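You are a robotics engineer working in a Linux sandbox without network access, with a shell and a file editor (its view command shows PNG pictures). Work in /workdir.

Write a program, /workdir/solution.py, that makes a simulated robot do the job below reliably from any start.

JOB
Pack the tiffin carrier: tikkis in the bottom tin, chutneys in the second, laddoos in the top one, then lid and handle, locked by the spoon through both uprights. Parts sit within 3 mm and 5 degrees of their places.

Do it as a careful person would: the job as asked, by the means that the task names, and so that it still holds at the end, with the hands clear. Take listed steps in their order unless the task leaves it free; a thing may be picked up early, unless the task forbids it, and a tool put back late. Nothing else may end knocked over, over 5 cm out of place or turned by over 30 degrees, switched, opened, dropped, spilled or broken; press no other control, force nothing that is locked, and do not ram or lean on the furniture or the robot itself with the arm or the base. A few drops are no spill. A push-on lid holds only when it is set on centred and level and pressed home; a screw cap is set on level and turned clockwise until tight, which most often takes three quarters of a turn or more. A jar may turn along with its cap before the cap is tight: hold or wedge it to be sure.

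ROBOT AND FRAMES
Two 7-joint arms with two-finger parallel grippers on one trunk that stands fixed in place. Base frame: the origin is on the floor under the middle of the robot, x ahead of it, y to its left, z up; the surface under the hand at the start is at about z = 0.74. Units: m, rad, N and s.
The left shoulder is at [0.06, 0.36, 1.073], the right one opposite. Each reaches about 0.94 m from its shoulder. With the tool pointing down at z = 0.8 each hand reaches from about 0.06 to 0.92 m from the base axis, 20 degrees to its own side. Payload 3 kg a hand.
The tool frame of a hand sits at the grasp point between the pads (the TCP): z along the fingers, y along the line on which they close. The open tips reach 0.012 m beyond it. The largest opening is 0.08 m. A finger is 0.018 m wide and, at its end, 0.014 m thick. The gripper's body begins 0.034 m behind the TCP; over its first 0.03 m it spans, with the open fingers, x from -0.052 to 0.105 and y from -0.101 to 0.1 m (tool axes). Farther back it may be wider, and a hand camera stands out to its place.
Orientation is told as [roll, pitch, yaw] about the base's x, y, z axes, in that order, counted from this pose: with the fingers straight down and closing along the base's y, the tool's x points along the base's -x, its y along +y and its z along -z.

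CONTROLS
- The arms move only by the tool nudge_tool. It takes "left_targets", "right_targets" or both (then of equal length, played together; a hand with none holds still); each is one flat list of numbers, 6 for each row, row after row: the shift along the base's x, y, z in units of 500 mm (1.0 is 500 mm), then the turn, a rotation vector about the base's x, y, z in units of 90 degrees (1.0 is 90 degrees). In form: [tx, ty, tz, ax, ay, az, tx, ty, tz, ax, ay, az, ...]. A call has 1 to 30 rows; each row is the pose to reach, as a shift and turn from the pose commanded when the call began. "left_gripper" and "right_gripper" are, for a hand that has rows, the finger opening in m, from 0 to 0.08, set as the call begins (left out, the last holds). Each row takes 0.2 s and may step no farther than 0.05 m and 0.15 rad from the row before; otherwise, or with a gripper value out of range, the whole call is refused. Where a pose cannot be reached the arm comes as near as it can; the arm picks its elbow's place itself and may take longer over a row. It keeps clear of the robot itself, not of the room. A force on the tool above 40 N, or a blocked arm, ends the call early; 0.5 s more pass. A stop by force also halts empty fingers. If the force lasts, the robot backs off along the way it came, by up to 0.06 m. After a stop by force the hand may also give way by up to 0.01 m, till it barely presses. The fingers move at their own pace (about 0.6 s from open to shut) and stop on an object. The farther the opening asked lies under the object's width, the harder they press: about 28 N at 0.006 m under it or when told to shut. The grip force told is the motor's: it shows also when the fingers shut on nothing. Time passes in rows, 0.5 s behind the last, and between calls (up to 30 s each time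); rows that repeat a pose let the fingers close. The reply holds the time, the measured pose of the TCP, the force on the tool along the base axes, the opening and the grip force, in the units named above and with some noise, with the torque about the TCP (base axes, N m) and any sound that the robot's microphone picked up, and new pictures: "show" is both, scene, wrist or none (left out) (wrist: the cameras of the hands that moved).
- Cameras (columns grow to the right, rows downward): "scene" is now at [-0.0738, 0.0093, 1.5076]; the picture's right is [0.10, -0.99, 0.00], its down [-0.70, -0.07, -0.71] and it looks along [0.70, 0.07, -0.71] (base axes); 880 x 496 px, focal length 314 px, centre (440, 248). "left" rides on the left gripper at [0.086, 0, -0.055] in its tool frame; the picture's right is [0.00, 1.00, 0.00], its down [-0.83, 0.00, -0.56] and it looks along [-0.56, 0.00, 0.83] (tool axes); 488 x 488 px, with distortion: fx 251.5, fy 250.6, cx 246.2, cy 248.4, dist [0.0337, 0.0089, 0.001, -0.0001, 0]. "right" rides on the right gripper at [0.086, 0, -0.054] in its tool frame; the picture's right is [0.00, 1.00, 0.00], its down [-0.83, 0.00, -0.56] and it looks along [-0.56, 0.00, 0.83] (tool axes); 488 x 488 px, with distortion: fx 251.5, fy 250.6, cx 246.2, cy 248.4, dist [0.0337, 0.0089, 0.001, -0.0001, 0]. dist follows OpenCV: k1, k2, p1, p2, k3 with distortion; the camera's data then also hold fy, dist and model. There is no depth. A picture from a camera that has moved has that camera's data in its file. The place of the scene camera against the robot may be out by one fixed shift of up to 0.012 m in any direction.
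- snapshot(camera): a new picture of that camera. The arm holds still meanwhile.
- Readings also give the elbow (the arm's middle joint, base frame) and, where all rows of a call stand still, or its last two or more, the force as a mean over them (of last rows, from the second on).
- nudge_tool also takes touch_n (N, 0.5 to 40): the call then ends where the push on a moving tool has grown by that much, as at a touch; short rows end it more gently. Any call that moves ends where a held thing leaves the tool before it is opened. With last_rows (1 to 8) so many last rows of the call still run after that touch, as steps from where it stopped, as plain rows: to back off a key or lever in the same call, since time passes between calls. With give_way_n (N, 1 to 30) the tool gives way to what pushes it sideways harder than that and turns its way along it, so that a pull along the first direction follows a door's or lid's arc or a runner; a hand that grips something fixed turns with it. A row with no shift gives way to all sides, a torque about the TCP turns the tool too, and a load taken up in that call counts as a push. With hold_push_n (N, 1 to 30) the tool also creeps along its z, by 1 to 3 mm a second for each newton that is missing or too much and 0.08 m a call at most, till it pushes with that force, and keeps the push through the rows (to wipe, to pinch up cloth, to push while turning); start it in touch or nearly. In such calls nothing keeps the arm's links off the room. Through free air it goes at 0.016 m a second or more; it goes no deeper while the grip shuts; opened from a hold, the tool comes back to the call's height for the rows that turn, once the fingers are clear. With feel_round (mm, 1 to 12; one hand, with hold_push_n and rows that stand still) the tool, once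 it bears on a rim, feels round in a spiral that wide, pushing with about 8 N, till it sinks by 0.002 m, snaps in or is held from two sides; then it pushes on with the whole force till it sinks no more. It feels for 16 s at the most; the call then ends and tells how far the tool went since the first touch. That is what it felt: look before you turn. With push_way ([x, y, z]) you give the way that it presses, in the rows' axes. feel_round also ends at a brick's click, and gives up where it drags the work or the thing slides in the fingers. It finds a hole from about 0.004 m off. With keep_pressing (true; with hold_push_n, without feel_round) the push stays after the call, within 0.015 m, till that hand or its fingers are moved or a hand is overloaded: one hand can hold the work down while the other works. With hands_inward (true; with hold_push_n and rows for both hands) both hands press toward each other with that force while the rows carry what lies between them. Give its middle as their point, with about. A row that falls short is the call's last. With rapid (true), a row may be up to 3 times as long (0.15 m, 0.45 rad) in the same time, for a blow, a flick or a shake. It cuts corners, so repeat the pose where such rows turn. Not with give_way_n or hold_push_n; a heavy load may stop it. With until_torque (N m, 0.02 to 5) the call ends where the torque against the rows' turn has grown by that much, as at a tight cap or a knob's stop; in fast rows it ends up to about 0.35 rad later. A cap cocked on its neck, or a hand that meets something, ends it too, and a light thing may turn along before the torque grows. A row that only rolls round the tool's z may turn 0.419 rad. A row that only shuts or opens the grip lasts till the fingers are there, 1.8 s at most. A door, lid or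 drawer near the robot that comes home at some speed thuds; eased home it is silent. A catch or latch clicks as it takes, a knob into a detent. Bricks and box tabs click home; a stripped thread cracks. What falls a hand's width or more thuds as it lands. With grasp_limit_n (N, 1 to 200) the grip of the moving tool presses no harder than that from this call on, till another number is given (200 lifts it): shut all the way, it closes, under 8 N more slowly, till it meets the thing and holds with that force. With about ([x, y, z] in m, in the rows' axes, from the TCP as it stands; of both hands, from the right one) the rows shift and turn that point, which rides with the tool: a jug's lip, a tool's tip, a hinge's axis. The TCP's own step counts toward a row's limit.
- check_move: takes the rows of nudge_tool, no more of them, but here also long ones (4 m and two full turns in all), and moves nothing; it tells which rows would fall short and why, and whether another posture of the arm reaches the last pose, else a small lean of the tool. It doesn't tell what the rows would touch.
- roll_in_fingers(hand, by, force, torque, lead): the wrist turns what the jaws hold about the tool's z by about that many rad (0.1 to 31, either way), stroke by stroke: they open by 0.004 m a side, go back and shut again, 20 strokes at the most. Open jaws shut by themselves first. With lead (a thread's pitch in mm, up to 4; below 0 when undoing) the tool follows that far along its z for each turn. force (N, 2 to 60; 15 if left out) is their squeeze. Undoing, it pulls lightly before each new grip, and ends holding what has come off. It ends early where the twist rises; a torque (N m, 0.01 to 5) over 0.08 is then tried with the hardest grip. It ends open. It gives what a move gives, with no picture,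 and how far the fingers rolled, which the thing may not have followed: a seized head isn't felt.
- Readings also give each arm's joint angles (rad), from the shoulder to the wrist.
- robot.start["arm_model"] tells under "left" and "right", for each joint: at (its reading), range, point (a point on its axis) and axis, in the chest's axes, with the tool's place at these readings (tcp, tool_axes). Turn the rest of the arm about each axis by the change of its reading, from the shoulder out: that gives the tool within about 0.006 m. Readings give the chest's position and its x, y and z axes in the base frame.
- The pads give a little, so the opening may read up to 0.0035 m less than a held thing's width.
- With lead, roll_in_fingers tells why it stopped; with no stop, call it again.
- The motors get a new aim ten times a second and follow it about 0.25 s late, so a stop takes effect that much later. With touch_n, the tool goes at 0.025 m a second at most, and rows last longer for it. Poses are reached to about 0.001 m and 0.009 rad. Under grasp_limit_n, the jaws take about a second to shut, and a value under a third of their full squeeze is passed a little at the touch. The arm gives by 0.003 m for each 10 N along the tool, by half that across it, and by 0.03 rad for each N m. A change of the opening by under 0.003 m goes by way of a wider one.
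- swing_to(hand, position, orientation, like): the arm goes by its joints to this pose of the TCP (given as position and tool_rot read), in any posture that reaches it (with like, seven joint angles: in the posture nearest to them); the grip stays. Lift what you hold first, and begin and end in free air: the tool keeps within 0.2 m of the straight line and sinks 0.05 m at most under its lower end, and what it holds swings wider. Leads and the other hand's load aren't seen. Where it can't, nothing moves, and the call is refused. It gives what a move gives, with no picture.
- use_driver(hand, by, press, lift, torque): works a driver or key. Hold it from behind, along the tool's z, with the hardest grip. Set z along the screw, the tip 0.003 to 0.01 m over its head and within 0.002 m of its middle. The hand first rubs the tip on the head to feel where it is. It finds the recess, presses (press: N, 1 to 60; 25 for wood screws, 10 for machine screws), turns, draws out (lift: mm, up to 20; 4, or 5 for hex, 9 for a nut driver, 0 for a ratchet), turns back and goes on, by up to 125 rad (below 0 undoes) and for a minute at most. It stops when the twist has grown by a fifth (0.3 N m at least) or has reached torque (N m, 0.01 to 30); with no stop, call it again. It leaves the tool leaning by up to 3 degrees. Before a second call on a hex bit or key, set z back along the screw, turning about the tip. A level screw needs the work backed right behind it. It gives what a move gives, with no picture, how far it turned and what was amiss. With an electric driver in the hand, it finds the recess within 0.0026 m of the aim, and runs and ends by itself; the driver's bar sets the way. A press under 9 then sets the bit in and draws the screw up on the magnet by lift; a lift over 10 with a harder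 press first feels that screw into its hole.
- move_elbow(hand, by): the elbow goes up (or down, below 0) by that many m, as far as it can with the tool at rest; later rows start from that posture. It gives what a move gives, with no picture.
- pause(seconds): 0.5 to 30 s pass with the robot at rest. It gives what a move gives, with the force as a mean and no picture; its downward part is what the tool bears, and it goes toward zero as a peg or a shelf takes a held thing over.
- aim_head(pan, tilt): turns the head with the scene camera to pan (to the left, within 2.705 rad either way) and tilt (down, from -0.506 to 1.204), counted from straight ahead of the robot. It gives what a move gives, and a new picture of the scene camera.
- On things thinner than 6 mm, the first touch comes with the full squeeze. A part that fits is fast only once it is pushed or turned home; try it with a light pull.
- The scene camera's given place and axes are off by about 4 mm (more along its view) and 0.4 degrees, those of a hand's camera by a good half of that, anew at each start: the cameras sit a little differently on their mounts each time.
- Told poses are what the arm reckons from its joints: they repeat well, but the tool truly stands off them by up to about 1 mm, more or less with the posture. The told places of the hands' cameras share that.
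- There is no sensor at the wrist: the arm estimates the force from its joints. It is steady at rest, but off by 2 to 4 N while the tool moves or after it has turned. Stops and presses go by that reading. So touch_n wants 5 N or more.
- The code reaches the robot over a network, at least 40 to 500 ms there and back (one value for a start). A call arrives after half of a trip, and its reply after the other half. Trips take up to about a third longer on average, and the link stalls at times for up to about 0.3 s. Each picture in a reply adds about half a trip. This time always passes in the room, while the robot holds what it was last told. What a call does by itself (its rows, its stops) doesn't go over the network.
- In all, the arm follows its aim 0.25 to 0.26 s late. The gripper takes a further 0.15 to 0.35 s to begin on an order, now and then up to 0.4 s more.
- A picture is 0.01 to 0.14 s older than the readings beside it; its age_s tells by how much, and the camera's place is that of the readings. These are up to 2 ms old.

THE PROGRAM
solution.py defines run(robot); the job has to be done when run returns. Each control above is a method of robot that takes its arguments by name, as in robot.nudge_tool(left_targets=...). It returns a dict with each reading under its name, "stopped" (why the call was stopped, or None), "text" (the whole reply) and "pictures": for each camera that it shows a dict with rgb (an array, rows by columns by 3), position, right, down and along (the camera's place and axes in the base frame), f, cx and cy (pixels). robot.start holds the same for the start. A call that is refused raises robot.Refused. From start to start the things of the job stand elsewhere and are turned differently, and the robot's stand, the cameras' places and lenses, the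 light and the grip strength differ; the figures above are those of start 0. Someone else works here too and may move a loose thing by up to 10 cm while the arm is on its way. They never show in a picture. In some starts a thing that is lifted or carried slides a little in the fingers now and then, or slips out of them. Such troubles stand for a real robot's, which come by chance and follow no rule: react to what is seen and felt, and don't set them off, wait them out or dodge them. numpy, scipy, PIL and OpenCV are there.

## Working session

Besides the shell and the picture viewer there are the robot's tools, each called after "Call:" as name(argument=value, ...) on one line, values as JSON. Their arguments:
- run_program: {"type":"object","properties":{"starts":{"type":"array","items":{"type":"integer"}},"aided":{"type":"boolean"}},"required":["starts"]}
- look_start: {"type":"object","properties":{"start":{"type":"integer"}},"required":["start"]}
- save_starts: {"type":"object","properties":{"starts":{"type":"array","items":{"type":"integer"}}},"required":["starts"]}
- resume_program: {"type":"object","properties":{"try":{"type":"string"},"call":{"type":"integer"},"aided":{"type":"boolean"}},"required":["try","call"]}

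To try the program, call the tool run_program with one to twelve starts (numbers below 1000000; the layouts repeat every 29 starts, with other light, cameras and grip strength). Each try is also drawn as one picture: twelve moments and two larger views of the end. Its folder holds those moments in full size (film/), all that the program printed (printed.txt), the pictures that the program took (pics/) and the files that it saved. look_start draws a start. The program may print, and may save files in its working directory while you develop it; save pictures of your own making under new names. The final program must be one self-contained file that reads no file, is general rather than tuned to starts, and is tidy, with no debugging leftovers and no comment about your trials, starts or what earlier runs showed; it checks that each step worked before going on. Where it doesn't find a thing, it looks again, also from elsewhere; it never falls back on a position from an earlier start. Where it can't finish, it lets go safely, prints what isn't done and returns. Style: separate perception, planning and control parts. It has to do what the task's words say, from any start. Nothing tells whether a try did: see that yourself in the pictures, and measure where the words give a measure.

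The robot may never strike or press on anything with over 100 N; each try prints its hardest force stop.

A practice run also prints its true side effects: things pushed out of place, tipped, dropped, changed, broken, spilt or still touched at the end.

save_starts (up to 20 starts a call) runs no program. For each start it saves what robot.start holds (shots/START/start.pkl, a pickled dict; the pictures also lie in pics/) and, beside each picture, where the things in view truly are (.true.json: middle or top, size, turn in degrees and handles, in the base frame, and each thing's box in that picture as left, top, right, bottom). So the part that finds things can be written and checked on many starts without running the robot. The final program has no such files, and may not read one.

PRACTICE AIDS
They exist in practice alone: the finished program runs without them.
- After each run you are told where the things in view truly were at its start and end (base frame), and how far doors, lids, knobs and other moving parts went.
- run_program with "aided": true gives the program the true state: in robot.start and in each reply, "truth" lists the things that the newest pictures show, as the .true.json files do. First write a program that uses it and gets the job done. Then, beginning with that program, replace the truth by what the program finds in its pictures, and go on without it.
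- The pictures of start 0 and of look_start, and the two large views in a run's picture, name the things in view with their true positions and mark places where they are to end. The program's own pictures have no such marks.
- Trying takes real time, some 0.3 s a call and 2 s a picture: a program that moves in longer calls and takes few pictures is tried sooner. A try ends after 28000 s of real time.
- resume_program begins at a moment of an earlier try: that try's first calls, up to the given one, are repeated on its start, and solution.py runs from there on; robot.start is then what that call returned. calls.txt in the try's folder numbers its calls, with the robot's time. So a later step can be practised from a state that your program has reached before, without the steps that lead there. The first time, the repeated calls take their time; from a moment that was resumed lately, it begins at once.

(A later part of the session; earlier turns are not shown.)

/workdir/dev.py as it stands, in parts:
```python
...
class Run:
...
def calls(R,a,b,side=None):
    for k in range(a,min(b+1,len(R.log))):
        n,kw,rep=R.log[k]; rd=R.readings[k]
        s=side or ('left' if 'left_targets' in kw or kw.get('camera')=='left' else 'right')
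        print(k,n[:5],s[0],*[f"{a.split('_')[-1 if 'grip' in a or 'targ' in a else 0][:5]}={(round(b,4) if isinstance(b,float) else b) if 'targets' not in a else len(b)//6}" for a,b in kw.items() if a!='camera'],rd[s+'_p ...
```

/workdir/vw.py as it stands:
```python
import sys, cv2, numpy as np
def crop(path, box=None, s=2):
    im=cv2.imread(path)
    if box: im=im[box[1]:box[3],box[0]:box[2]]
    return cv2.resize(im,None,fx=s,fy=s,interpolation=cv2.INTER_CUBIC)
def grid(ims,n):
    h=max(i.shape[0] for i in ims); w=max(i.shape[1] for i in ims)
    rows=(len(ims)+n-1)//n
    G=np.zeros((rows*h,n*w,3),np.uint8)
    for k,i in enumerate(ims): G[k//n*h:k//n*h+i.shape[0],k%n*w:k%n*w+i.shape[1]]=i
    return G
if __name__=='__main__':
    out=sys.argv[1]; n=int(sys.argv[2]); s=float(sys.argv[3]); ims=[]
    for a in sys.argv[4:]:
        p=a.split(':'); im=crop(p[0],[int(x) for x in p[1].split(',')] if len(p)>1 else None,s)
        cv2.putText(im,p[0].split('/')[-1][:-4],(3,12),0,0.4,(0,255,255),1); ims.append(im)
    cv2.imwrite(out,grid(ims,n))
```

```bash
cd /workdir && sed -n 1,290p src/70_job.py
```

```text
# ============================================================================
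# Control: looking, taking and putting down
# ============================================================================

# Per stop: x, the left hand's y, the right hand's y, z, and how many degrees the hands turn in.
SURVEY = [(0.56, 0.17, -0.32, 1.10, 0), (0.56, 0.40, -0.10, 1.10, 0), (0.56, 0.60, 0.12, 1.10, 0),
          (0.68, 0.50, 0.0, 1.02, 0), (0.68, 0.25, -0.22, 1.02, 0)]
SIDE_SURVEY = [(0.77, 0.28, -0.13, 1.02, 70), (0.77, 0.55, -0.35, 1.02, 70),
               (0.55, 0.55, -0.40, 1.00, 40), (0.55, 0.30, -0.12, 1.00, 40)]
RESTS = {"left": make_pose((0.50, 0.60, 1.08), TOOL_DOWN),
         "right": make_pose((0.50, -0.52, 1.08), TOOL_DOWN)}
WIDE_OPEN = 0.08


class Hold:
    """A thing in a hand."""

    def __init__(self, arm, thing, plan):
        self.arm, self.thing, self.plan = arm, thing, plan
        self.origin, self.in_hand = thing.pose, inverse(arm.aim) @ thing.pose
        self.way_back = []  # tool poses to pass before the thing is free to be lifted

    def points(self):
        return np.vstack([hand_points(self.plan.grip.width),
                          apply(self.in_hand, self.thing.shape.skin[::7])])

    def tool_for(self, pose, above=0.0):
        return shifted(pose @ inverse(self.in_hand), above * Z)

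    def is_firm(self):
        width = self.plan.grip.width
        return 0.7 * width - 0.0008 < self.arm.opening < width + 0.006

    def check(self, *views, blockers=()):
        """Makes sure that the thing is still held, and measures how it lies in the fingers."""
        shape = self.thing.shape
        require(self.is_firm(), f"the {shape.name} is not in the fingers")
        if views:
            tool = self.arm.pose if shape is SPOON else views[0].tool
            in_hand = fit_in_hand(shape, self.in_hand, tool, views, blockers)
            require(in_hand is not None, f"the {shape.name} lies amiss in the fingers")
            self.in_hand, self.thing.pose = in_hand, tool @ in_hand

    def look(self, blockers=()):
        """Checks the hold in a picture of the hand's own camera, which misses most of a spoon."""
        view = self.arm.look()
        self.check(*[] if self.thing.shape is SPOON else [view], blockers=blockers)
        return view


class Worker:
    """The robot at the table: what it knows of the scene, and its basic skills."""

    def __init__(self, robot):
        self.rig, self.scene, self.hold = Rig(robot), Scene(), None
        self.shunned = []  # tool poses at which something went wrong

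    def relief(self, *left_out):
        return Relief(self.scene.besides(*left_out), self.shunned)

    def survey(self, stops):
        """Looks over the whole table with both hands' cameras and finds everything anew."""
        views = {arm: [] for arm in self.rig.arms.values()}
        for x, left_y, right_y, z, inward in stops:
            self.rig.go_both({arm: make_pose((x, y, z), turn(yaw * DEG * Z) @ TOOL_DOWN)
                              for arm, y, yaw in zip(views, (left_y, right_y), (-inward, inward))})
            for arm in views:
                views[arm].append(arm.look())
        for arm in views:
            if not arm.mount_error.any():
                arm.mount_error = calibrate_mount(views[arm])
        __import__("pickle").dump({a.side: a.mount_error for a in views}, open("mount.pkl", "wb"))  # DBG
        require(self.scene.find_all(sum(views.values(), [])), "the frame is not to be seen")
        print("scene", [(t.shape.name, t.position.round(3).tolist(), round(tilt_of(t.pose) / DEG)) for t in self.scene.things])  # DBG

    def refind(self, thing, views, spread):
        held = [self.hold.thing] if self.hold else []
        require(follow(thing, views, self.scene.blockers(thing) + held, spread),
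                f"the {thing.shape.name} is not where it was")

    def look_at(self, arm, target, distance, depression, **choices):
        tool = viewpoint(self.relief(), arm.side, target, distance, depression * DEG, **choices)
        require(tool is not None, f"the {arm.side} hand finds no place to look from")
        self.travel(arm, tool, WIDE_OPEN)
        return arm.look(with_readings=bool(self.hold))

    def travel(self, arm, goal, opening=None, stay_above=False):
        """Brings a hand, with what it holds, over everything to a pose or to above it."""
        hold = self.hold if self.hold and self.hold.arm is arm else None
        points = hold.points() if hold else hand_points(max(arm.opening, opening or 0))
        path = self.relief(hold and hold.thing).route(arm.side, arm.aim, goal, points)
        arm.go(*path[:-1] if stay_above else path, opening=opening)

    def retire(self, arm):
        if arm.miss(RESTS[arm.side]) > 0.02:
            self.travel(arm, RESTS[arm.side], WIDE_OPEN)

    def call_on(self, side):
        """Gives one arm the table; the other goes to its side."""
        self.retire(self.rig.right if side == "left" else self.rig.left)
        return self.rig.arms[side]

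    def grip(self, thing, plan):
        """Shuts the fingers on a thing, after a last look at it."""
        name = thing.shape.name
        require(plan, f"no hand can bring the {name} to its place")
        arm, grip = self.call_on(plan.side), plan.grip
        print("take", thing.shape.name, plan.side, "cost", round(plan.cost, 1), "lean", round(tilt_of(grip.tool @ make_pose((0, 0, 0), TOOL_DOWN)) / DEG), "raised", round(plan.raised * 1e3, 1), "drop", round(plan.drop * 1e3, 1))  # DBG
        thing.pose = spun(thing.pose, plan.spin)
        self.travel(arm, shifted(thing.pose @ grip.tool, 0.075 * Z), max(0.05, grip.opening))
        self.refind(thing, [arm.look()], LYING if thing.shape.tint else STANDING)
        tool = shifted(thing.pose @ grip.tool, plan.raised * Z)
        arm.go(shifted(tool, 0.04 * Z), opening=grip.opening)
        require(arm.feel(tool) < 0.003, f"the fingers met something on their way to the {name}")
        self.hold = Hold(arm, thing, plan)
        arm.fingers(0, grip.force)
        print("width", arm.opening, arm.reading("finger_force"))  # DBG
        self.hold.check()
        return self.hold

    def take(self, thing, plan):
        """Grips a thing and lifts it a little."""
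        hold = self.grip(thing, plan)
        hold.arm.go(shifted(hold.arm.aim, 0.03 * Z), stride=0.02)
        hold.look()
        return hold

    def let_go(self, *way_out):
        """Opens the fingers just enough and draws the hand back, straight up if no way is given."""
        hold, arm = self.hold, self.hold.arm
        if hold.is_firm():
            hold.thing.pose = arm.pose @ hold.in_hand
        self.hold = None
        arm.fingers(min(max(hold.plan.grip.release, arm.opening + 0.004, 0.011), WIDE_OPEN))
        arm.go(*way_out or [shifted(arm.aim, 0.075 * Z)], stride=0.025)

    def move(self, thing, goals, **choices):
        """Carries a thing to one of some poses in the open. Gives the arm, or None if none can."""
        plan = plan_transfer(self.relief(thing), thing, goals, **choices)
        if not plan:
            return None
        hold = self.take(thing, plan)
        goal = shifted(spun(goals[plan.goal], plan.goal_spin), plan.drop * Z)
        self.travel(hold.arm, hold.tool_for(goal, 0.04))
        hold.look()
        require(hold.arm.feel(hold.tool_for(goal, 0.02), hold.tool_for(goal, -0.0005)) < 0.007,
                f"something lies where the {thing.shape.name} was to go")
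        self.let_go()
        return hold.arm

    def slide(self, thing, goal):
        """Draws a thing a few mm along what it stands on. Tells whether a hand could get at it."""
        plan = plan_transfer(self.relief(thing), thing, [thing.pose])
        if plan:
            hold = self.grip(thing, plan)
            print("slide", thing.shape.name, ((goal[:3, 3] - thing.position) * 1e3).round(1))  # DBG
            hold.arm.feel(shifted(hold.arm.aim, (goal[:3, 3] - thing.position) * (1, 1, 0)))
            self.let_go()
        return bool(plan)

    def put_back(self):
        """Returns what is held to where it was taken from, and lets go of it in any case."""
        if hold := self.hold:
            try:
                self.rig.call("pause", seconds=1.0)
                if hold.is_firm() and hold.way_back:
                    require(hold.arm.feel(*hold.way_back) < 0.005, "the way back is blocked")
                if hold.is_firm() and hold.arm.miss(hold.tool_for(hold.origin)) > 0.006:
                    self.travel(hold.arm, hold.tool_for(hold.origin, 0.03))
                    hold.arm.feel(hold.tool_for(hold.origin))
            finally:
                self.let_go()

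    def make_safe(self):
        """Empties the hands and brings them to their sides, as far as that can be done."""
        arms = sorted(self.rig.arms.values(), key=lambda arm: -arm.aim[2, 3])
        for step in [self.put_back] + [partial(self.retire, arm) for arm in 2 * arms]:
            try:
                step()
            except Trouble as trouble:
                print(f"Trouble while making safe: {trouble}")


# ============================================================================
# The job
# ============================================================================

MOST_SETBACKS = 7  # in a row, without any progress between them
MOST_CORRECTIONS = 5  # of the food's places, per tin


class Job(Worker):
    """Packs the carrier step by step, and goes on from whatever state a setback has left."""

    def __init__(self, robot):
        super().__init__(robot)
        self.filled, self.corrections = 0, 0

    def loose(self, shape):
        things = self.scene.loose_ones(shape)
        require(things, f"a {shape.name} is not to be seen")
        return things

    # ---- checking the carrier

    def inspect(self):
        """Measures the frame, its topmost part and the food in that, from three sides."""
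        scene, frame = self.scene, Thing(FRAME, self.scene.frame.pose)
        nearer = min(self.rig.arms.values(), key=lambda arm: flat_distance(arm.aim, frame.pose))
        arm, target = self.call_on(nearer.side), seat(frame, max(1, len(scene.stack)))[:3, 3]
        sides = np.arange(25, 56, 10) * DEG * (1 if arm.pose[1, 0] < 0 else -1)
        middle = frame.position + 0.1 * Z
        views = [self.look_at(arm, target, 0.22, 80),
                 self.look_at(arm, middle, 0.26, 48, azimuths=sides),
                 self.look_at(arm, middle, 0.26, 48, azimuths=-sides)]
        require(follow(frame, views, scene.blockers(scene.frame), STANDING_FLAT),
                "the frame is not where it was")
        scene.move_carrier(levelled(frame.pose, TABLE_Z))
        part = scene.arrived()
        if part and part.shape is SPOON:
            found = find_on_stack(scene, views)
            require(found, "the spoon is not in the uprights")
            part.pose = found[0].pose
        elif part or scene.stack:
            self.refind(part or scene.stack[-1], views, spread_of())
        if not part and self.filled < len(scene.stack) <= len(MENU):
            scene.count_packed(Overlay(views))

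    def refind_carrier(self, view):
        """Measures the carrier's top again in one view; the rest of it goes along."""
        scene = self.scene
        top = [scene.frame, *scene.stack][-1]
        before = top.pose
        self.refind(top, [view], STANDING_FLAT)
        shift, top.pose = top.position - before[:3, 3], before
        require(norm(shift) < 0.006, "the carrier has moved")
        scene.move_carrier(shifted(scene.frame.pose, shift * (1, 1, 0)))

    # ---- the frame, the tins and the lid

    def stand_frame(self):
        """Moves the empty frame to where both arms reach it, with its uprights left and right."""
        scene = self.scene
        stand = Thing(FRAME, frame_stand(scene))
        self.make_room(stand)
        if stand.pose is not scene.frame.pose:
            require(self.move(scene.frame, [stand.pose]), "no hand can move the frame")
            scene.frame.pose = stand.pose
            self.make_room(stand)
        self.inspect()

    def make_room(self, stand):
        """Moves aside the food that would be under the carrier, or out of reach behind it."""
        for food in self.scene.loose:
            if food.shape.tint and is_hemmed_in(food, stand, self.scene.furnishings):
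                self.park(food, stand)

    def stack_vessel(self, shape):
        """Lowers a tin, or the lid, between the uprights onto the stack."""
        scene, level = self.scene, len(self.scene.stack)
        plans = {thing: plan_transfer(self.relief(thing), thing, [seat(scene.frame, level)],
                                      sides=("left", "right")) for thing in self.loose(shape)}
        vessel = scene.arrived() or min(plans, key=lambda thing: (
            plans[thing].cost - 1000 * max(0, thing.position[2] - MAT_Z - 0.003)
            if plans[thing] else np.inf))
        hold = self.take(vessel, plans[vessel])
        arm = hold.arm

        def over_seat(height, toward_middle=0.001):
            goal = spun(seat(scene.frame, level), hold.plan.goal_spin)
            off = [scene.frame, *scene.stack][-1].position[:2] - goal[:2, 3]
            goal[:2, 3] += unit(off) * max(0, norm(off) - toward_middle)
            return hold.tool_for(goal, height)

        clear = UPRIGHT_TOP - level * TIN_PITCH + 0.015
        self.travel(arm, over_seat(clear) @ make_pose(hold.in_hand[:3, 3] * (0, 1.7, 0)))
        self.refind_carrier(hold.look())
        arm.go(over_seat(clear))
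        require(arm.feel(over_seat(0.011)) < 0.002, f"the {shape.name} caught on its way down")
        for toward_middle in (0.001, 0.0):
            hold.look()
            arm.go(over_seat(0.009, toward_middle))
            if arm.feel(over_seat(-0.001, toward_middle)) < 0.0035:
                self.let_go(shifted(arm.aim, 0.10 * Z))
                return vessel
            arm.go(over_seat(0.011))
        raise Trouble(f"the {shape.name} does not go home")

    def centre_vessel(self):
```

```bash
cd /workdir && sed -n 290,570p src/70_job.py
```

```text
    def centre_vessel(self):
        """Draws the top tin, or the lid, to the frame's middle if it sits off it."""
        scene = self.scene
        for _ in range(2):
            if (flat_distance(scene.stack[-1].pose, scene.frame.pose) > 0.002
                    and self.slide(scene.stack[-1], scene.frame.pose)):
                self.inspect()

    # ---- the food

    def park(self, food, *keep_free):
        """Stands a piece of food upright in a free place, if a hand can."""
        arm = self.move(food, parking_places(self.scene, food, keep_free), most_drop=0.004)
        if not arm:
            return
        self.scene.lay_flat(food)
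        views = [arm.look(), self.look_at(arm, food.position, 0.2, 45)]
        found = find_food(Overlay(views), {food.shape: 1}, MAT_Z, self.scene.blockers(food),
                          lambda place: norm((place - food.position)[:2]) < 0.03)
        require(found, f"the {food.shape.name} is not where it was put")
        food.pose = found[0].pose
        self.scene.rest(food)

    def plan_packing(self, food):
        """The free places for a piece of food, in the top tin's own axes, and a way there."""
        places = food_places(self.scene, food)
        goals = [self.scene.tin_floor() @ place for place in places]
        return places, plan_transfer(self.relief(food), food, goals, most_drop=0.02)

    def pack(self, food):
        """Puts a piece of food in a free one of its places in the top tin."""
        scene = self.scene
        places, plan = self.plan_packing(food)
        require(places, f"there is no room for the {food.shape.name} in the tin")
        if not plan or plan.cost > 12:
            self.park(food)
            places, plan = self.plan_packing(food)
        hold = self.take(food, plan)
        arm, place = hold.arm, spun(places[plan.goal], plan.goal_spin)

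        def way_in():
            goal = scene.tin_floor() @ place
            tool = hold.tool_for(goal)
            tool[2, 3] = max(tool[2, 3], (goal @ plan.grip.tool)[2, 3] + plan.raised + plan.drop)
            gate = self.relief(food).gate(arm.side, tool, hand_points(plan.grip.release))
            return gate, shifted(tool, 0.03 * Z), shifted(tool, 0.0005 * Z)

        self.travel(arm, shifted(way_in()[0], 0.04 * Z), stay_above=True)
        above = arm.pose
        self.refind_carrier(hold.look())
        gate, over, tool = way_in()
        arm.go(gate, stride=0.025)
        require(arm.feel(over, tool) < 0.008, f"the {food.shape.name} met something in the tin")
        self.let_go(over, gate, make_pose((*gate[:2, 3], above[2, 3]), gate[:3, :3]))
        food.pose = scene.tin_floor() @ place
        if food in scene.loose:
            scene.loose.remove(food)
            scene.packed.append(food)
        view = arm.look()
        self.refind_carrier(view)
        self.refind(food, [view], LYING)

    def correct_food(self, tolerance):
        """Moves one piece that lies off its place in the tin. Tells whether it did."""
        for food in self.scene.packed * (self.corrections < MOST_CORRECTIONS):
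            floor = self.scene.tin_floor()
            goal = min((floor @ place for place in food_places(self.scene, food)),
                       key=partial(flat_distance, food.pose), default=food.pose)
            off, leaning = flat_distance(goal, food.pose), tilt_of(food.pose) > DEG
            if off > tolerance or leaning:
                self.corrections += 1
                if off < 0.008 and not leaning and self.slide(food, goal):
                    return True
                if self.plan_packing(food)[1]:
                    self.pack(food)
                    return True
        return False

    def fill_tin(self):
        """Packs the top tin until a close look finds all its food in place."""
        scene = self.scene
        while True:
            if self.correct_food(0.0027):
                self.inspect()
            elif not scene.lacking():
                break
            else:
                while scene.lacking() and not self.correct_food(0.005):
                    self.pack(min(self.loose(scene.lacking()[0]), key=packing_order))
                self.inspect()
        self.filled, self.corrections = self.filled + 1, 0

    # ---- the handle and the spoon

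    def fit_handle(self, shape):
        """Lowers the handle's slots over the tips of the uprights."""
        scene, handle = self.scene, self.loose(shape)[0]
        goal = seat(scene.frame, len(scene.stack))
        hold = self.take(handle, plan_transfer(self.relief(handle), handle, [goal]))
        arm, tips = hold.arm, Thing(FRAME_TOP, scene.frame.pose)

        def over_tips(along, across, height):
            pose = tips.pose @ make_pose((along, across, UPRIGHT_TOP + height))
            return hold.tool_for(spun(pose, hold.plan.goal_spin))

        self.travel(arm, over_tips(0, 0.032, 0.012))
        views = []
        for across in (0.032, -0.032):
            arm.go(over_tips(0, across, 0.012), stride=0.02)
            views.append(hold.look())
            views[-1].blockers = [Thing(HANDLE, handle.pose)]
        require(follow(tips, views, scene.stack, spread_of(0.01, 0.001, 1e-4, 1e-4)),
                "the uprights are not where they were")
        home = SEAT_HEIGHTS[len(scene.stack)] - UPRIGHT_TOP
        for along in (0, 0.0013, -0.0013):
            arm.go(over_tips(along, 0, 0.006), stride=0.02)
            if arm.feel(over_tips(along, 0, home), touch=7, stride=0.0025) < 0.004:
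                self.let_go()
                return handle
            arm.go(over_tips(along, 0, 0.006), stride=0.02)
            hold.look()
        raise Trouble("the handle does not go over the uprights")

    def take_spoon(self, spoon):
        """Grips the spoon next to its bowl, after laying it on the rests if that is needed."""
        scene = self.scene
        nearly_home = seat(scene.frame, len(scene.stack)) @ make_pose(-0.03 * X)

        def plan():
            return plan_transfer(self.relief(spoon), spoon, [nearly_home], sides=("right",))

        if scene.arrived():
            return self.grip(spoon, plan())
        if not plan() and self.move(spoon, [spoon_place(scene)], grips=SPOON_MIDDLE_GRIPS):
            views = [self.look_at(self.call_on("right"), spoon.position, 0.2, angle, azimuths=AHEAD)
                     for angle in (70, 40)]
            self.refind(spoon, views, [0.006, 0.006, 0.003, 0.002, 0.05, 0.05])
        return self.take(spoon, plan())

    def thread_spoon(self, shape):
        """Threads the spoon through both uprights while the left hand's camera watches."""
        scene, spoon = self.scene, self.loose(shape)[0]
        tips, begun = Thing(FRAME_TOP, scene.frame.pose), bool(scene.arrived())
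        hold = self.take_spoon(spoon)
        arm, left = hold.arm, self.rig.left

        def tip_at(along):
            return hold.tool_for(tips.pose @ make_pose((along - STEM_HALF) * X),
                                 HOLE_Z - STEM_HEIGHT / 2)

        def measure(*views):
            """Measures the spoon against the holes. Gives how far the uprights have moved."""
            before = apply(tips.pose, HOLE_Z * Z)
            across, yaw = (0.01, 0.02) if len(views) > 1 else (2e-5, 1e-4)
            require(follow(tips, views, scene.stack, [0.01, across, 0.003, 1e-4, 1e-3, yaw]),
                    "the uprights are not where they were")
            hold.check(*views, blockers=[tips, *scene.stack])
            print("tip", (apply(inverse(tips.pose) @ spoon.pose, (STEM_HALF, 0, 0.0015 - HOLE_Z)) * 1e3).round(1), arm.reading("force"))  # DBG
            return norm(apply(tips.pose, HOLE_Z * Z) - before)

        def watch(distance, depression, aside, last):
            """A view from the left hand, clear of the right one on its way to a last pose."""
            way = [apply(blend(arm.aim, last, share), HAND_BODY) for share in np.linspace(0, 1, 5)]
            return self.look_at(left, apply(tips.pose, (-0.035, 0, HOLE_Z)), distance, depression,
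                                azimuths=bearing(-tips.pose[:3, 1]) - np.array(aside) * DEG,
                                keep_from=np.vstack(way))

        if begun:
            hold.way_back = [arm.aim]
            arm.feel(tip_at(min(scene.tip_of(spoon), UPRIGHT_X - 0.012)))
        else:
            self.travel(arm, tip_at(-UPRIGHT_X - 0.025))
            hold.way_back = [arm.aim]
        spoon.pose = arm.aim @ hold.in_hand
        measure(watch(0.24, 50, (25, 35, 45), arm.aim),
                watch(0.21, 17, (10, 20, 30), tip_at(UPRIGHT_X + 0.006)))
        for upright in (-UPRIGHT_X, UPRIGHT_X)[begun:]:
            for _ in range(4):
                arm.feel(tip_at(upright - 0.012), tip_at(upright - 0.006))
                measure(left.look(with_readings=True))
                arm.go(tip_at(upright - 0.005))
                short = arm.feel(tip_at(upright + 0.003))
                if measure(left.look(with_readings=True)) < 0.0015 and short < 0.0015:
                    break
            else:
                raise Trouble("the spoon does not go into the hole")
        arm.feel(tip_at(UPRIGHT_X + 0.006))
        self.let_go(shifted(arm.aim, 0.03 * Z))
        self.retire(left)
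        return spoon

    def centre_spoon(self, spoon):
        """Pushes on an end of the spoon until its stem is centred in the frame."""
        scene, beyond = self.scene, {"right": 0.0, "left": 0.0}
        for pushes in range(5):
            lacking = STEM_HALF - scene.tip_of(spoon)
            if abs(lacking) < (0.0012 if pushes < 3 else 0.002):
                return
            side, yaw, bowl = ("right", 0, BOWL_LENGTH) if lacking > 0 else ("left", np.pi, 0)
            beyond[side] += min(abs(lacking), 0.002) * (pushes > 0)
            along = beyond[side] - STEM_HALF - bowl - FINGER_WIDTH / 2
            end = spun(seat(scene.frame, 5), yaw) @ make_pose((along, 0, 0.006), TOOL_DOWN)
            start = end @ make_pose((abs(lacking) + beyond[side] + 0.008) * X)
            arm = self.call_on(side)
            self.travel(arm, start, 0.0)
            arm.feel(end)
            arm.go(start)
            self.inspect()
        raise Trouble("the spoon does not come to its place")

    # ---- the whole

    def add_part(self):
        """Brings the next part to the carrier, unless it is there already, and checks its seat."""
        scene = self.scene
        shape, part = STACK[len(scene.stack)], scene.arrived()
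        if not (part and scene.is_seated(part)):
            if not part and scene.stack and scene.stack[-1].shape in (TIN, LID):
                self.centre_vessel()
            steps = {HANDLE: self.fit_handle, SPOON: self.thread_spoon}
            part = steps.get(shape, self.stack_vessel)(shape)
            self.inspect()
            require(scene.is_seated(part), f"the {shape.name} is not seated")
        if shape is SPOON:
            self.centre_spoon(part)
        scene.loose.remove(part)
        scene.stack.append(part)
        scene.packed = []

    def carry_on(self, thorough):
        """Looks over the table and does what is left to do."""
        scene = self.scene
        self.survey(SURVEY + SIDE_SURVEY * thorough)
        if scene.stack or scene.arrived():
            self.inspect()
        else:
            self.stand_frame()
        while len(scene.stack) < len(STACK):
            if self.filled < len(scene.stack) <= len(MENU):
                self.fill_tin()
            self.add_part()

    def not_done(self):
        """The names of the things that are not yet in their places."""
        food = [shape for menu in MENU[self.filled:] for shape in menu for _ in menu[shape]]
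        if self.filled < len(self.scene.stack) <= len(MENU):
            for piece in self.scene.packed:
                food.remove(piece.shape)
        return [shape.name for shape in food + STACK[len(self.scene.stack):]]

    def work(self):
        """Carries on after each setback for as long as that brings the job forward."""
        setbacks, least_left = 0, len(self.not_done())
        while self.not_done() and setbacks < MOST_SETBACKS:
            try:
                self.carry_on(thorough=setbacks > 1)
            except (Trouble, ArithmeticError, LookupError, ValueError) as trouble:
                if not isinstance(trouble, Trouble): raise  # DBG
                print(f"Trouble: {trouble}")
                self.shunned += [arm.pose for arm in self.rig.arms.values()]
                if self.hold:
                    self.shunned.append(self.hold.tool_for(self.hold.origin))
                setbacks = 1 if len(self.not_done()) < least_left else setbacks + 1
                least_left = min(least_left, len(self.not_done()))
            finally:
                self.make_safe()


def run(robot):
    np.set_printoptions(suppress=True, linewidth=200)  # DBG
    job = Job(robot)
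    globals().get("_prepare", id)(job)  # DBG
    job.work()
    left = job.not_done()
    print(f"Not done; not in place: {', '.join(left)}" if left else "The carrier is packed and locked.")
```

```bash
cd /workdir && cat dev.py | head -60; cat tr.py; python3 -c "
from dev import *
R=Run('16')
calls(R,42,48,'right')
"; python3 tr.py 16 40 66 handle lid
```

```text
from lib import *
import lib, json, glob, pickle, os, time
from vw import grid
np.set_printoptions(precision=4,suppress=True,linewidth=160)
def pic(path):
    j=json.load(open(path[:-4]+'.json')); j['rgb']=cv2.imread(path)[...,::-1]; return j
def startd(s): return pickle.load(open(f'shots/{s}/start.pkl','rb'))
def tool_of(d,c): return make_pose(d[c+'_position'],Rotation.from_euler('xyz',d[c+'_tool_rot']).as_matrix()@TOOL_DOWN)
def oldview(name,opening=0.0799,cal=True):
    if not name.endswith('.png'):
        r,n=name.split('/'); name=glob.glob(f'runs/{r}_*/pics/{n}*.png')[0]
    side=name[:-4].split('_')[-1]; d=startd(1)
    mount=inverse(tool_of(d,side))@View(d['pictures'][side]).told
    v=View(pic(name),None,opening); v.tool=v.told@inverse(mount); v.side=side
    if cal: v.correct(pickle.load(open('delta1.pkl','rb'))[side])
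    return v
def draw(v,edges_list,s=2,box=None,pad=15):
    im=cv2.resize(v.rgb[...,::-1],None,fx=s,fy=s,interpolation=cv2.INTER_CUBIC); allp=[]
    for k,e in enumerate(edges_list):
        if len(e)==0: continue
        uv=v.project(e[:,:3]); allp.append(uv)
        for u in uv: cv2.circle(im,tuple(np.round(((u+0.5)*s-0.5)*4).astype(int)),3,[(0,0,255),(0,255,0),(255,0,255),(255,255,0),(0,255,255)][k%5],-1,cv2.LINE_AA,2)
    if box=='auto' and allp:
        p=np.vstack(allp); lo=np.clip(p.min(0)-pad,0,v.size-10); hi=np.clip(p.max(0)+pad,10,v.size); box=[*lo,*hi]
    if box is not None and box!='auto':
        b=(np.array(box)*s).astype(int); im=im[b[1]:b[3],b[0]:b[2]]
    return np.ascontiguousarray(im)

def rundir(r):
    if os.path.isdir(str(r)): return r
    n,s=str(r).split('/') if '/' in str(r) else (str(r),'*')
    return sorted(glob.glob(f'runs/{int(n):03d}_start{s}'))[0]
class Run:
    def __init__(s,r,cal=True,ncal=6):
        s.dir=rundir(r); s.log=pickle.load(open(s.dir+'/log.pkl','rb')); s.shots={}; rd={}
        files={c:sorted(glob.glob(f'{s.dir}/pics/*_{c}.png'),key=lambda p:int(os.path.basename(p).split('_')[0])) for c in('left','right','scene')}
        s.readings=[]; s.mount={}
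        for c in files: files[c]=files[c][max(0,len(files[c])-sum(c in (e[2].get('pictures') or {}) for e in s.log)):]
        for k,(name,kw,rep) in enumerate(s.log):
            rd={**rd,**rep}; s.readings.append(rd)
            for c,p in (rep.get('pictures') or {}).items():
                f=files[c].pop(0) if files[c] else None
                if c!='scene':
                    told=camera_pose(p)
                    if k==0: s.mount[c]=inverse(tool_of(rd,c))@told
                    s.shots[k,c]=(f,p,told@inverse(s.mount[c]),rd[c+'_width'])
        s.err={'left':np.zeros(6),'right':np.zeros(6)}
        if cal:
            f=s.dir+'/mount.pkl'
            if not os.path.exists(f): pickle.dump({c:calibrate_mount([s.view(*k) for k in s.shots if k[1]==c][:ncal]) for c in s.err},open(f,'wb'))
            s.err=pickle.load(open(f,'rb'))
    def view(s,k,c=None):
        c=c or [b for a,b in s.shots if a==k][0]
        f,p,tool,w=s.shots[k,c]; v=View({**p,'rgb':cv2.imread(f)[...,::-1]},tool,w); v.side=c; v.k=k; v.file=f; v.correct(s.err[c]); return v
    def views(s,last=10**9): return [s.view(*k) for k in s.shots if k[0]<=last]
    def truth(s,last=10**9):
        out=[]
        for name,kw,rep in s.log[:last+1]:
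            for t in rep.get('truth') or []:
                if not any(o['name']==t['name'] and norm(np.array(o['centre'])-t['centre'])<0.012 for o in out): out.append(t)
import sys
from dev import *
def moves(R,a=0,b=10**9,names=None,thr=0.0025):
    known=[]
    for k,(n,kw,rep) in enumerate(R.log[:b+1]):
        for t in rep.get('truth') or []:
            c=np.array(t['centre'])
            same=[o for o in known if o['name']==t['name']]
            d=[norm(np.array(o['centre'])-c) for o in same]
            if d and min(d)<thr: continue
            if d and min(d)<0.012: known.remove(same[int(np.argmin(d))])
            known.append(t)
            if k>=a and (not names or any(x in t['name'] for x in names)): print(k,t['name'],t['centre'],'yaw',t.get('yaw'),'tilt',t.get('tilt'))
if __name__=='__main__':
    R=Run(sys.argv[1],cal=False); moves(R,int(sys.argv[2]),int(sys.argv[3]),sys.argv[4:])
42 nudge r gripp=0.04 targe=4 [0.7614, -0.167, 0.8463] [0.004, 0.005, 1.583] w 0.0396 0.1 F [3.9, -2.2, 0.5]  
43 nudge r touch=9 targe=3 [0.761, -0.1674, 0.8068] [0.004, 0.005, 1.583] w 0.0396 0.1 F [-0.6, 0.7, -1.7]  
44 nudge r grasp=200 gripp=0 targe=1 [0.761, -0.1674, 0.8068] [0.004, 0.005, 1.583] w 0.0158 41.8 F [-0.2, 1.2, -2.0]  
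45 nudge r targe=5 [0.7607, -0.1675, 0.8362] [0.003, 0.012, 1.581] w 0.0 32.5 F [-0.4, 0.6, -0.9]  
46 snaps r [0.7607, -0.1675, 0.8362] [0.003, 0.012, 1.581] w 0.0 32.5 F [-0.4, 0.6, -0.9]  
47 pause r secon=1.0 [0.7608, -0.1674, 0.8363] [0.001, 0.012, 1.581] w 0.0 32.5 F [0.2, 0.5, -0.8]  
48 nudge r grasp=200 gripp=0.02 targe=1 [0.7608, -0.1675, 0.8363] [0.001, 0.012, 1.581] w 0.0202 0.0 F [0.2, 0.1, -0.6]  
45 carrying handle [0.762, -0.165, 0.787] yaw -85.0 tilt 0
```

Call:
run_program(starts=[2,11,10,13], aided=true)

```text
start 2: the program ran to its end; ended at 1121 s after 441 calls; force stops 0; side effects: none; picture: runs/017_start2/film.png
truly, at the start (base frame, m): tiffin frame middle [0.801, 0.116, 0.824], turned -7.0 degrees; tiffin tin middle [0.678, 0.321, 0.776], turned -92.0 degrees; tiffin tin middle [0.662, 0.578, 0.774], turned -20.0 degrees; tiffin tin middle [0.861, 0.309, 0.776], turned -141.0 degrees; shallow tiffin lid middle [0.88, 0.506, 0.761], turned -69.0 degrees; fried tikki middle [0.662, 0.016, 0.757], turned 101.0 degrees; laddoo middle [0.709, -0.066, 0.768], turned -14.0 degrees; fried tikki middle [0.653, -0.13, 0.76], turned 165.0 degrees; laddoo middle [0.718, -0.121, 0.768], turned -92.0 degrees; fried tikki middle [0.643, -0.195, 0.76], turned 8.0 degrees; laddoo middle [0.716, -0.197, 0.768], turned -92.0 degrees; fried tikki middle [0.585, -0.292, 0.754], turned -124.0 degrees; laddoo middle [0.706, -0.252, 0.768], turned -9.0 degrees; mint chutney middle [0.8, -0.034, 0.768], turned -92.0 degrees; tamarind chutney middle [0.881, -0.036, 0.768], turned -92.0 degrees; carrying handle middle [0.797, -0.207, 0.787], turned -92.0 degrees
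truly, at the end (base frame, m): tiffin frame middle [0.652, 0.149, 0.824], turned 92.0 degrees; tiffin tin middle [0.652, 0.15, 0.809], turned -97.0 degrees; tiffin tin middle [0.652, 0.15, 0.767], turned -111.0 degrees; tiffin tin middle [0.861, 0.309, 0.776], turned -141.0 degrees; shallow tiffin lid middle [0.88, 0.506, 0.761], turned -69.0 degrees; laddoo middle [0.709, -0.066, 0.768], turned -14.0 degrees; laddoo middle [0.718, -0.121, 0.768], turned -92.0 degrees; laddoo middle [0.716, -0.197, 0.768], turned -92.0 degrees; laddoo middle [0.706, -0.252, 0.768], turned -9.0 degrees; mint chutney middle [0.8, -0.034, 0.768], turned -92.0 degrees; tamarind chutney middle [0.882, -0.036, 0.768], turned -92.0 degrees; carrying handle middle [0.797, -0.207, 0.787], turned -92.0 degrees; locking spoon middle [0.872, -0.208, 0.763], turned -92.0 degrees
follow tin [-0.2  0.   0.2  0.7  3.3 -0.5] 0.71 943
[437] packed []
[437] take mint chutney left cost 8.4 lean 16 raised 0.0 drop 7.2
[440] Trouble: the left arm fell 0.135 m short
[441] Not done; not in place: mint chutney, tamarind chutney, laddoo, laddoo, laddoo, laddoo, tin, lid, handle, spoon

start 11: the program ran to its end; ended at 1374 s after 552 calls; force stops 0; side effects: none; picture: runs/017_start11/film.png
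truly, at the start (base frame, m): tiffin frame middle [0.824, 0.081, 0.824], turned 6.0 degrees; tiffin tin middle [0.616, 0.272, 0.776], turned -93.0 degrees; tiffin tin middle [0.59, 0.499, 0.776], turned 57.0 degrees; tiffin tin middle [0.78, 0.264, 0.776], turned -93.0 degrees; shallow tiffin lid middle [0.862, 0.46, 0.761], turned -136.0 degrees; fried tikki middle [0.592, -0.052, 0.76], turned 90.0 degrees; laddoo middle [0.683, 0.048, 0.757], turned -53.0 degrees; fried tikki middle [0.595, -0.172, 0.76], turned -40.0 degrees; laddoo middle [0.668, -0.172, 0.768], turned -90.0 degrees; fried tikki middle [0.595, -0.248, 0.76], turned 10.0 degrees; laddoo middle [0.668, -0.248, 0.768], turned -90.0 degrees; fried tikki middle [0.572, -0.33, 0.76], turned -106.0 degrees; laddoo middle [0.668, -0.324, 0.768], turned -90.0 degrees; mint chutney middle [0.747, -0.082, 0.768], turned -90.0 degrees; tamarind chutney middle [0.823, -0.057, 0.768], turned 179.0 degrees; carrying handle middle [0.75, -0.255, 0.787], turned -90.0 degrees
truly, at the end (base frame, m): tiffin frame middle [0.601, 0.082, 0.824], turned 90.0 degrees; tiffin tin middle [0.601, 0.082, 0.851], turned -117.0 degrees; tiffin tin middle [0.601, 0.082, 0.809], turned -31.0 degrees; tiffin tin middle [0.601, 0.082, 0.767], turned -160.0 degrees; shallow tiffin lid middle [0.862, 0.46, 0.761], turned -136.0 degrees; laddoo middle [0.664, -0.092, 0.768], turned -50.0 degrees; laddoo middle [0.668, -0.172, 0.768], turned -90.0 degrees; laddoo middle [0.668, -0.248, 0.768], turned -90.0 degrees; laddoo middle [0.67, -0.324, 0.768], turned -90.0 degrees; carrying handle middle [0.75, -0.255, 0.787], turned -90.0 degrees; locking spoon middle [0.825, -0.254, 0.763], turned -90.0 degrees
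e commanded pose is now the measured one
[552] Trouble while making safe: the right arm was stopped in row 2 (right hand): the arm was blocked (forearm on something outside); the commanded pose is now the measured one
[552] Not done; not in place: laddoo, laddoo, laddoo, laddoo, lid, handle, spoon

start 10: the program ran to its end; ended at 472 s after 204 calls; force stops 17, the hardest at 55 N; side effects: none; picture: runs/017_start10/film.png
truly, at the start (base frame, m): tiffin frame middle [0.734, 0.211, 0.824], turned -85.0 degrees; tiffin tin middle [0.595, 0.387, 0.776], turned 95.0 degrees; tiffin tin middle [0.568, 0.588, 0.776], turned -140.0 degrees; tiffin tin middle [0.795, 0.4, 0.776], turned -87.0 degrees; shallow tiffin lid middle [0.794, 0.59, 0.761], turned -122.0 degrees; fried tikki middle [0.537, 0.132, 0.748], turned -75.0 degrees; laddoo middle [0.618, 0.151, 0.756], turned 172.0 degrees; fried tikki middle [0.595, -0.022, 0.76], turned -40.0 degrees; laddoo middle [0.668, -0.022, 0.768], turned -90.0 degrees; fried tikki middle [0.595, -0.098, 0.76], turned 10.0 degrees; laddoo middle [0.668, -0.098, 0.768], turned -90.0 degrees; fried tikki middle [0.549, -0.199, 0.757], turned -15.0 degrees; laddoo middle [0.668, -0.174, 0.768], turned -90.0 degrees; mint chutney middle [0.766, 0.051, 0.768], turned 3.0 degrees; tamarind chutney middle [0.884, 0.07, 0.764], turned 163.0 degrees; carrying handle middle [0.75, -0.105, 0.787], turned -90.0 degrees
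truly, at the end (base frame, m): tiffin frame middle [0.734, 0.211, 0.824], turned -85.0 degrees; tiffin tin middle [0.595, 0.387, 0.776], turned 95.0 degrees; tiffin tin middle [0.568, 0.588, 0.776], turned -140.0 degrees; tiffin tin middle [0.795, 0.4, 0.776], turned -87.0 degrees; shallow tiffin lid middle [0.794, 0.59, 0.761], turned -122.0 degrees; fried tikki middle [0.537, 0.132, 0.748], turned -75.0 degrees; laddoo middle [0.595, 0.061, 0.768], turned 166.0 degrees; fried tikki middle [0.595, -0.022, 0.76], turned -40.0 degrees; laddoo middle [0.668, -0.022, 0.768], turned -90.0 degrees; fried tikki middle [0.595, -0.098, 0.76], turned 10.0 degrees; laddoo middle [0.668, -0.098, 0.768], turned -90.0 degrees; fried tikki middle [0.549, -0.199, 0.757], turned -15.0 degrees; laddoo middle [0.668, -0.174, 0.768], turned -90.0 degrees; mint chutney middle [0.766, 0.051, 0.768], turned 3.0 degrees; tamarind chutney middle [0.884, 0.07, 0.764], turned 163.0 degrees; carrying handle middle [0.75, -0.105, 0.787], turned -90.0 degrees
right hand): the force on the tool passed its limit at 55 N (the readings are from after the stop); the commanded pose is now the measured one
[204] Not done; not in place: tikki, tikki, tikki, tikki, mint chutney, tamarind chutney, laddoo, laddoo, laddoo, laddoo, tin, tin, tin, lid, handle, spoon

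start 13: the program ran to its end; ended at 867 s after 419 calls; force stops 0; side effects: none; picture: runs/017_start13/film.png
truly, at the start (base frame, m): tiffin frame middle [0.755, 0.015, 0.824], turned -86.0 degrees; tiffin tin middle [0.64, 0.202, 0.776], turned -89.0 degrees; tiffin tin middle [0.631, 0.431, 0.776], turned -121.0 degrees; tiffin tin middle [0.805, 0.205, 0.776], turned -89.0 degrees; shallow tiffin lid middle [0.881, 0.396, 0.76], turned -152.0 degrees; fried tikki middle [0.542, -0.052, 0.748], turned 48.0 degrees; laddoo middle [0.643, -0.144, 0.768], turned -123.0 degrees; fried tikki middle [0.593, -0.217, 0.76], turned -129.0 degrees; laddoo middle [0.661, -0.235, 0.768], turned -87.0 degrees; fried tikki middle [0.561, -0.314, 0.76], turned -66.0 degrees; laddoo middle [0.628, -0.31, 0.768], turned -81.0 degrees; fried tikki middle [0.547, -0.389, 0.756], turned 125.0 degrees; laddoo middle [0.67, -0.386, 0.768], turned -87.0 degrees; mint chutney middle [0.735, -0.14, 0.768], turned -87.0 degrees; tamarind chutney middle [0.817, -0.136, 0.768], turned -87.0 degrees; carrying handle middle [0.748, -0.313, 0.787], turned -87.0 degrees
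truly, at the end (base frame, m): tiffin frame middle [0.666, 0.001, 0.824], turned -89.0 degrees; tiffin tin middle [0.667, 0.0, 0.809], turned -142.0 degrees; tiffin tin middle [0.666, 0.001, 0.767], turned 162.0 degrees; tiffin tin middle [0.666, 0.0, 0.851], turned -101.0 degrees; shallow tiffin lid middle [0.881, 0.396, 0.76], turned -152.0 degrees; laddoo middle [0.643, -0.144, 0.768], turned -123.0 degrees; laddoo middle [0.661, -0.235, 0.768], turned -87.0 degrees; laddoo middle [0.628, -0.31, 0.768], turned -81.0 degrees; laddoo middle [0.671, -0.386, 0.768], turned -86.0 degrees; carrying handle middle [0.748, -0.313, 0.787], turned -87.0 degrees; locking spoon middle [0.822, -0.308, 0.763], turned -87.0 degrees
 [0.749, -0.313, 0.764], 0), ('spoon', [0.822, -0.285, 0.763], 1), ('mat', [0.719, 0.284, 0.74], 0), ('mat', [0.709, -0.271, 0.74], 0), ('card', [0.96, 0.033, 0.74], 0)]
[418] Trouble: the right arm fell 0.025 m short
[419] Not done; not in place: laddoo, laddoo, laddoo, laddoo, lid, handle, spoon
```

```bash
cd /workdir && for s in 2 11 10 13; do echo "== $s"; grep -n -i "trouble\|take " runs/017_start$s/printed.txt | cut -c1-190 | head -40; done
```

```text
== 2
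4:[16] take frame left cost 0.8 lean 0 raised 0.0 drop 0.0
6:[18] Trouble: the frame is not where it was
10:[35] take frame left cost 0.8 lean 0 raised 0.0 drop 0.0
16:[54] take tin left cost 0.0 lean 0 raised 0.0 drop 0.0
27:[77] take tikki right cost 8.0 lean 17 raised 0.6 drop 6.1
35:[91] take tikki right cost 10.0 lean 14 raised 1.7 drop 10.3
43:[106] take tikki left cost 11.0 lean 14 raised 1.7 drop 13.5
51:[123] take tikki right cost 4.9 lean 30 raised 0.0 drop 3.6
56:[138] Trouble: the tikki is not where it was put
66:[162] take tikki right cost 0.0 lean 0 raised 0.0 drop 0.0
71:[177] take tikki right cost 12.5 lean 14 raised 1.7 drop 15.6
86:[199] take tin left cost 0.1 lean 0 raised 0.0 drop 0.0
97:[221] take mint chutney left cost 8.5 lean 16 raised 0.0 drop 7.2
98:[224] Trouble: the left arm fell 0.137 m short
105:[247] take mint chutney left cost 8.5 lean 16 raised 0.0 drop 7.2
106:[250] Trouble: the left arm fell 0.136 m short
113:[285] take mint chutney left cost 8.4 lean 16 raised 0.0 drop 7.2
114:[288] Trouble: the left arm fell 0.136 m short
121:[323] take mint chutney left cost 8.4 lean 16 raised 0.0 drop 7.2
122:[326] Trouble: the left arm fell 0.137 m short
129:[361] take mint chutney left cost 8.4 lean 16 raised 0.0 drop 7.2
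130:[364] Trouble: the left arm fell 0.136 m short
137:[399] take mint chutney left cost 8.4 lean 16 raised 0.0 drop 7.2
138:[402] Trouble: the left arm fell 0.136 m short
145:[437] take mint chutney left cost 8.4 lean 16 raised 0.0 drop 7.2
146:[440] Trouble: the left arm fell 0.135 m short
== 11
4:[16] take laddoo left cost 2.8 lean 27 raised 0.3 drop 0.0
9:[31] Trouble: the laddoo is not where it was put
13:[48] take frame left cost 0.9 lean 0 raised 0.0 drop 0.0
19:[66] take tin left cost 0.0 lean 0 raised 0.0 drop 0.0
29:[89] take tikki right cost 8.5 lean 14 raised 1.7 drop 8.6
37:[103] take tikki right cost 8.7 lean 14 raised 1.7 drop 9.8
39:[105] Trouble: the tikki is not where it was
47:[129] take tikki right cost 9.1 lean 11 raised 1.9 drop 8.7
55:[144] take tikki right cost 10.9 lean 11 raised 1.9 drop 17.0
63:[158] take tikki right cost 10.5 lean 14 raised 1.7 drop 14.0
78:[179] take tin left cost 0.0 lean 0 raised 0.0 drop 0.0
89:[201] take mint chutney left cost 7.3 lean 16 raised 0.0 drop 7.2
93:[210] Trouble: the left arm was stopped in row 10 (left hand): the held thing left the tool; the commanded pose is now the measured one
100:[237] take mint chutney left cost 8.0 lean 16 raised 0.0 drop 7.2
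103:[244] Trouble: the left arm was stopped in row 5 (left hand): the held thing left the tool; the commanded pose is now the measured one
110:[284] take mint chutney left cost 8.8 lean 16 raised 0.0 drop 7.2
118:[300] take tamarind chutney right cost 6.6 lean 16 raised 0.0 drop 7.2
131:[321] take tamarind chutney right cost 15.1 lean 16 raised 1.3 drop 0.0
140:[336] take tin left cost 0.1 lean 0 raised 0.0 drop 0.0
150:[359] take laddoo right cost 1.7 lean 18 raised 0.0 drop 0.2
154:[368] Trouble: the right arm fell 0.067 m short
155:[374] Trouble while making safe: the right arm was stopped in row 9 (right hand): the arm was blocked (forearm on something outside); the commanded pose is now the measured one
156:[375] Trouble while making safe: the right arm was stopped in row 3 (right hand): the arm was blocked (forearm on something outside); the commanded pose is now the measured one
160:[391] Trouble: the right arm was stopped in row 10 (right hand): the arm was blocked (forearm on something outside); the commanded pose is now the measured one
161:[392] Trouble while making safe: the right arm was stopped in row 4 (right hand): the arm was blocked (forearm on something outside); the commanded pose is now the measured one
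162:[394] Trouble while making safe: the right arm was stopped in row 3 (right hand): the arm was blocked; the commanded pose is now the measured one
166:[424] Trouble: the right arm fell 0.066 m short
167:[425] Trouble while making safe: the right arm was stopped in row 16 (right hand): the arm was blocked; the commanded pose is now the measured one
168:[426] Trouble while making safe: the right arm was stopped in row 6 (right hand): the arm was blocked; the commanded pose is now the measured one
172:[456] Trouble: the right arm fell 0.066 m short
173:[457] Trouble while making safe: the right arm was stopped in row 18 (right hand): the arm was blocked; the commanded pose is now the measured one
174:[458] Trouble while making safe: the right arm was stopped in row 5 (right hand): the arm was blocked; the commanded pose is now the measured one
178:[488] Trouble: the right arm fell 0.066 m short
179:[489] Trouble while making safe: the right arm was stopped in row 19 (right hand): the arm was blocked; the commanded pose is now the measured one
183:[519] Trouble: the right arm fell 0.066 m short
184:[520] Trouble while making safe: the right arm was stopped in row 19 (right hand): the arm was blocked; the commanded pose is now the measured one
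188:[550] Trouble: the right arm fell 0.065 m short
189:[551] Trouble while making safe: the right arm was stopped in row 18 (right hand): the arm was blocked; the commanded pose is now the measured one
190:[552] Trouble while making safe: the right arm was stopped in row 2 (right hand): the arm was blocked (forearm on something outside); the commanded pose is now the measured one
== 10
4:[16] take laddoo right cost 0.2 lean 9 raised 0.0 drop 0.0
9:[32] Trouble: the right arm was stopped in row 19 (right hand): the force on the tool passed its limit at 46 N (the readings are from after the stop); the commanded pose is now the measure
13:[48] Trouble: the right arm was stopped in row 13 (right hand): the force on the tool passed its limit at 51 N (the readings are from after the stop); the commanded pose is now the measur
14:[49] Trouble while making safe: the right arm was stopped in row 4 (right hand): the force on the tool passed its limit at 54 N (the readings are from after the stop); the commanded pose 
15:[51] Trouble while making safe: the right arm was stopped in row 4 (right hand): the force on the tool passed its limit at 46 N (the readings are from after the stop); the commanded pose 
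19:[79] Trouble: the right arm was stopped in row 15 (right hand): the force on the tool passed its limit at 40 N (the readings are from after the stop); the commanded pose is now the measur
20:[80] Trouble while making safe: the right arm was stopped in row 4 (right hand): the force on the tool passed its limit at 50 N (the readings are from after the stop); the commanded pose 
24:[109] Trouble: the right arm was stopped in row 15 (right hand): the force on the tool passed its limit at 47 N (the readings are from after the stop); the commanded pose is now the measu
25:[110] Trouble while making safe: the right arm was stopped in row 4 (right hand): the force on the tool passed its limit at 46 N (the readings are from after the stop); the commanded pose
26:[112] Trouble while making safe: the right arm was stopped in row 4 (right hand): the force on the tool passed its limit at 52 N (the readings are from after the stop); the commanded pose
30:[140] Trouble: the right arm was stopped in row 15 (right hand): the force on the tool passed its limit at 47 N (the readings are from after the stop); the commanded pose is now the measu
31:[141] Trouble while making safe: the right arm was stopped in row 4 (right hand): the force on the tool passed its limit at 50 N (the readings are from after the stop); the commanded pose
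32:[143] Trouble while making safe: the right arm was stopped in row 4 (right hand): the force on the tool passed its limit at 46 N (the readings are from after the stop); the commanded pose
36:[171] Trouble: the right arm was stopped in row 14 (right hand): the force on the tool passed its limit at 40 N (the readings are from after the stop); the commanded pose is now the measu
37:[172] Trouble while making safe: the right arm was stopped in row 3 (right hand): the force on the tool passed its limit at 46 N (the readings are from after the stop); the commanded pose
38:[174] Trouble while making safe: the right arm was stopped in row 4 (right hand): the force on the tool passed its limit at 52 N (the readings are from after the stop); the commanded pose
42:[202] Trouble: the right arm was stopped in row 15 (right hand): the force on the tool passed its limit at 40 N (the readings are from after the stop); the commanded pose is now the measu
43:[203] Trouble while making safe: the right arm was stopped in row 3 (right hand): the force on the tool passed its limit at 55 N (the readings are from after the stop); the commanded pose
== 13
4:[16] take frame right cost 0.4 lean 0 raised 0.0 drop 0.0
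10:[35] take tin left cost 0.0 lean 0 raised 0.0 drop 0.0
12:[37] Trouble: the tin is not where it was
17:[61] take tin left cost 0.0 lean 0 raised 0.0 drop 0.0
27:[84] take tikki right cost 6.6 lean 20 raised 1.1 drop 7.5
35:[98] take tikki right cost 8.9 lean 14 raised 1.7 drop 10.2
43:[113] take tikki right cost 9.2 lean 14 raised 1.7 drop 11.3
51:[127] take tikki right cost 10.5 lean 14 raised 1.7 drop 14.3
66:[148] take tin left cost 0.0 lean 0 raised 0.0 drop 0.0
76:[170] take mint chutney left cost 8.7 lean 16 raised 0.1 drop 7.2
84:[186] take tamarind chutney right cost 7.1 lean 16 raised 0.0 drop 7.2
97:[207] take tin left cost 0.1 lean 0 raised 0.0 drop 0.0
107:[230] take laddoo right cost 2.9 lean 18 raised 0.0 drop 0.0
111:[239] Trouble: the right arm fell 0.007 m short
115:[263] Trouble: the right arm fell 0.033 m short
119:[294] Trouble: the right arm fell 0.025 m short
123:[325] Trouble: the right arm fell 0.025 m short
127:[356] Trouble: the right arm fell 0.025 m short
131:[387] Trouble: the right arm fell 0.025 m short
135:[418] Trouble: the right arm fell 0.025 m short
```

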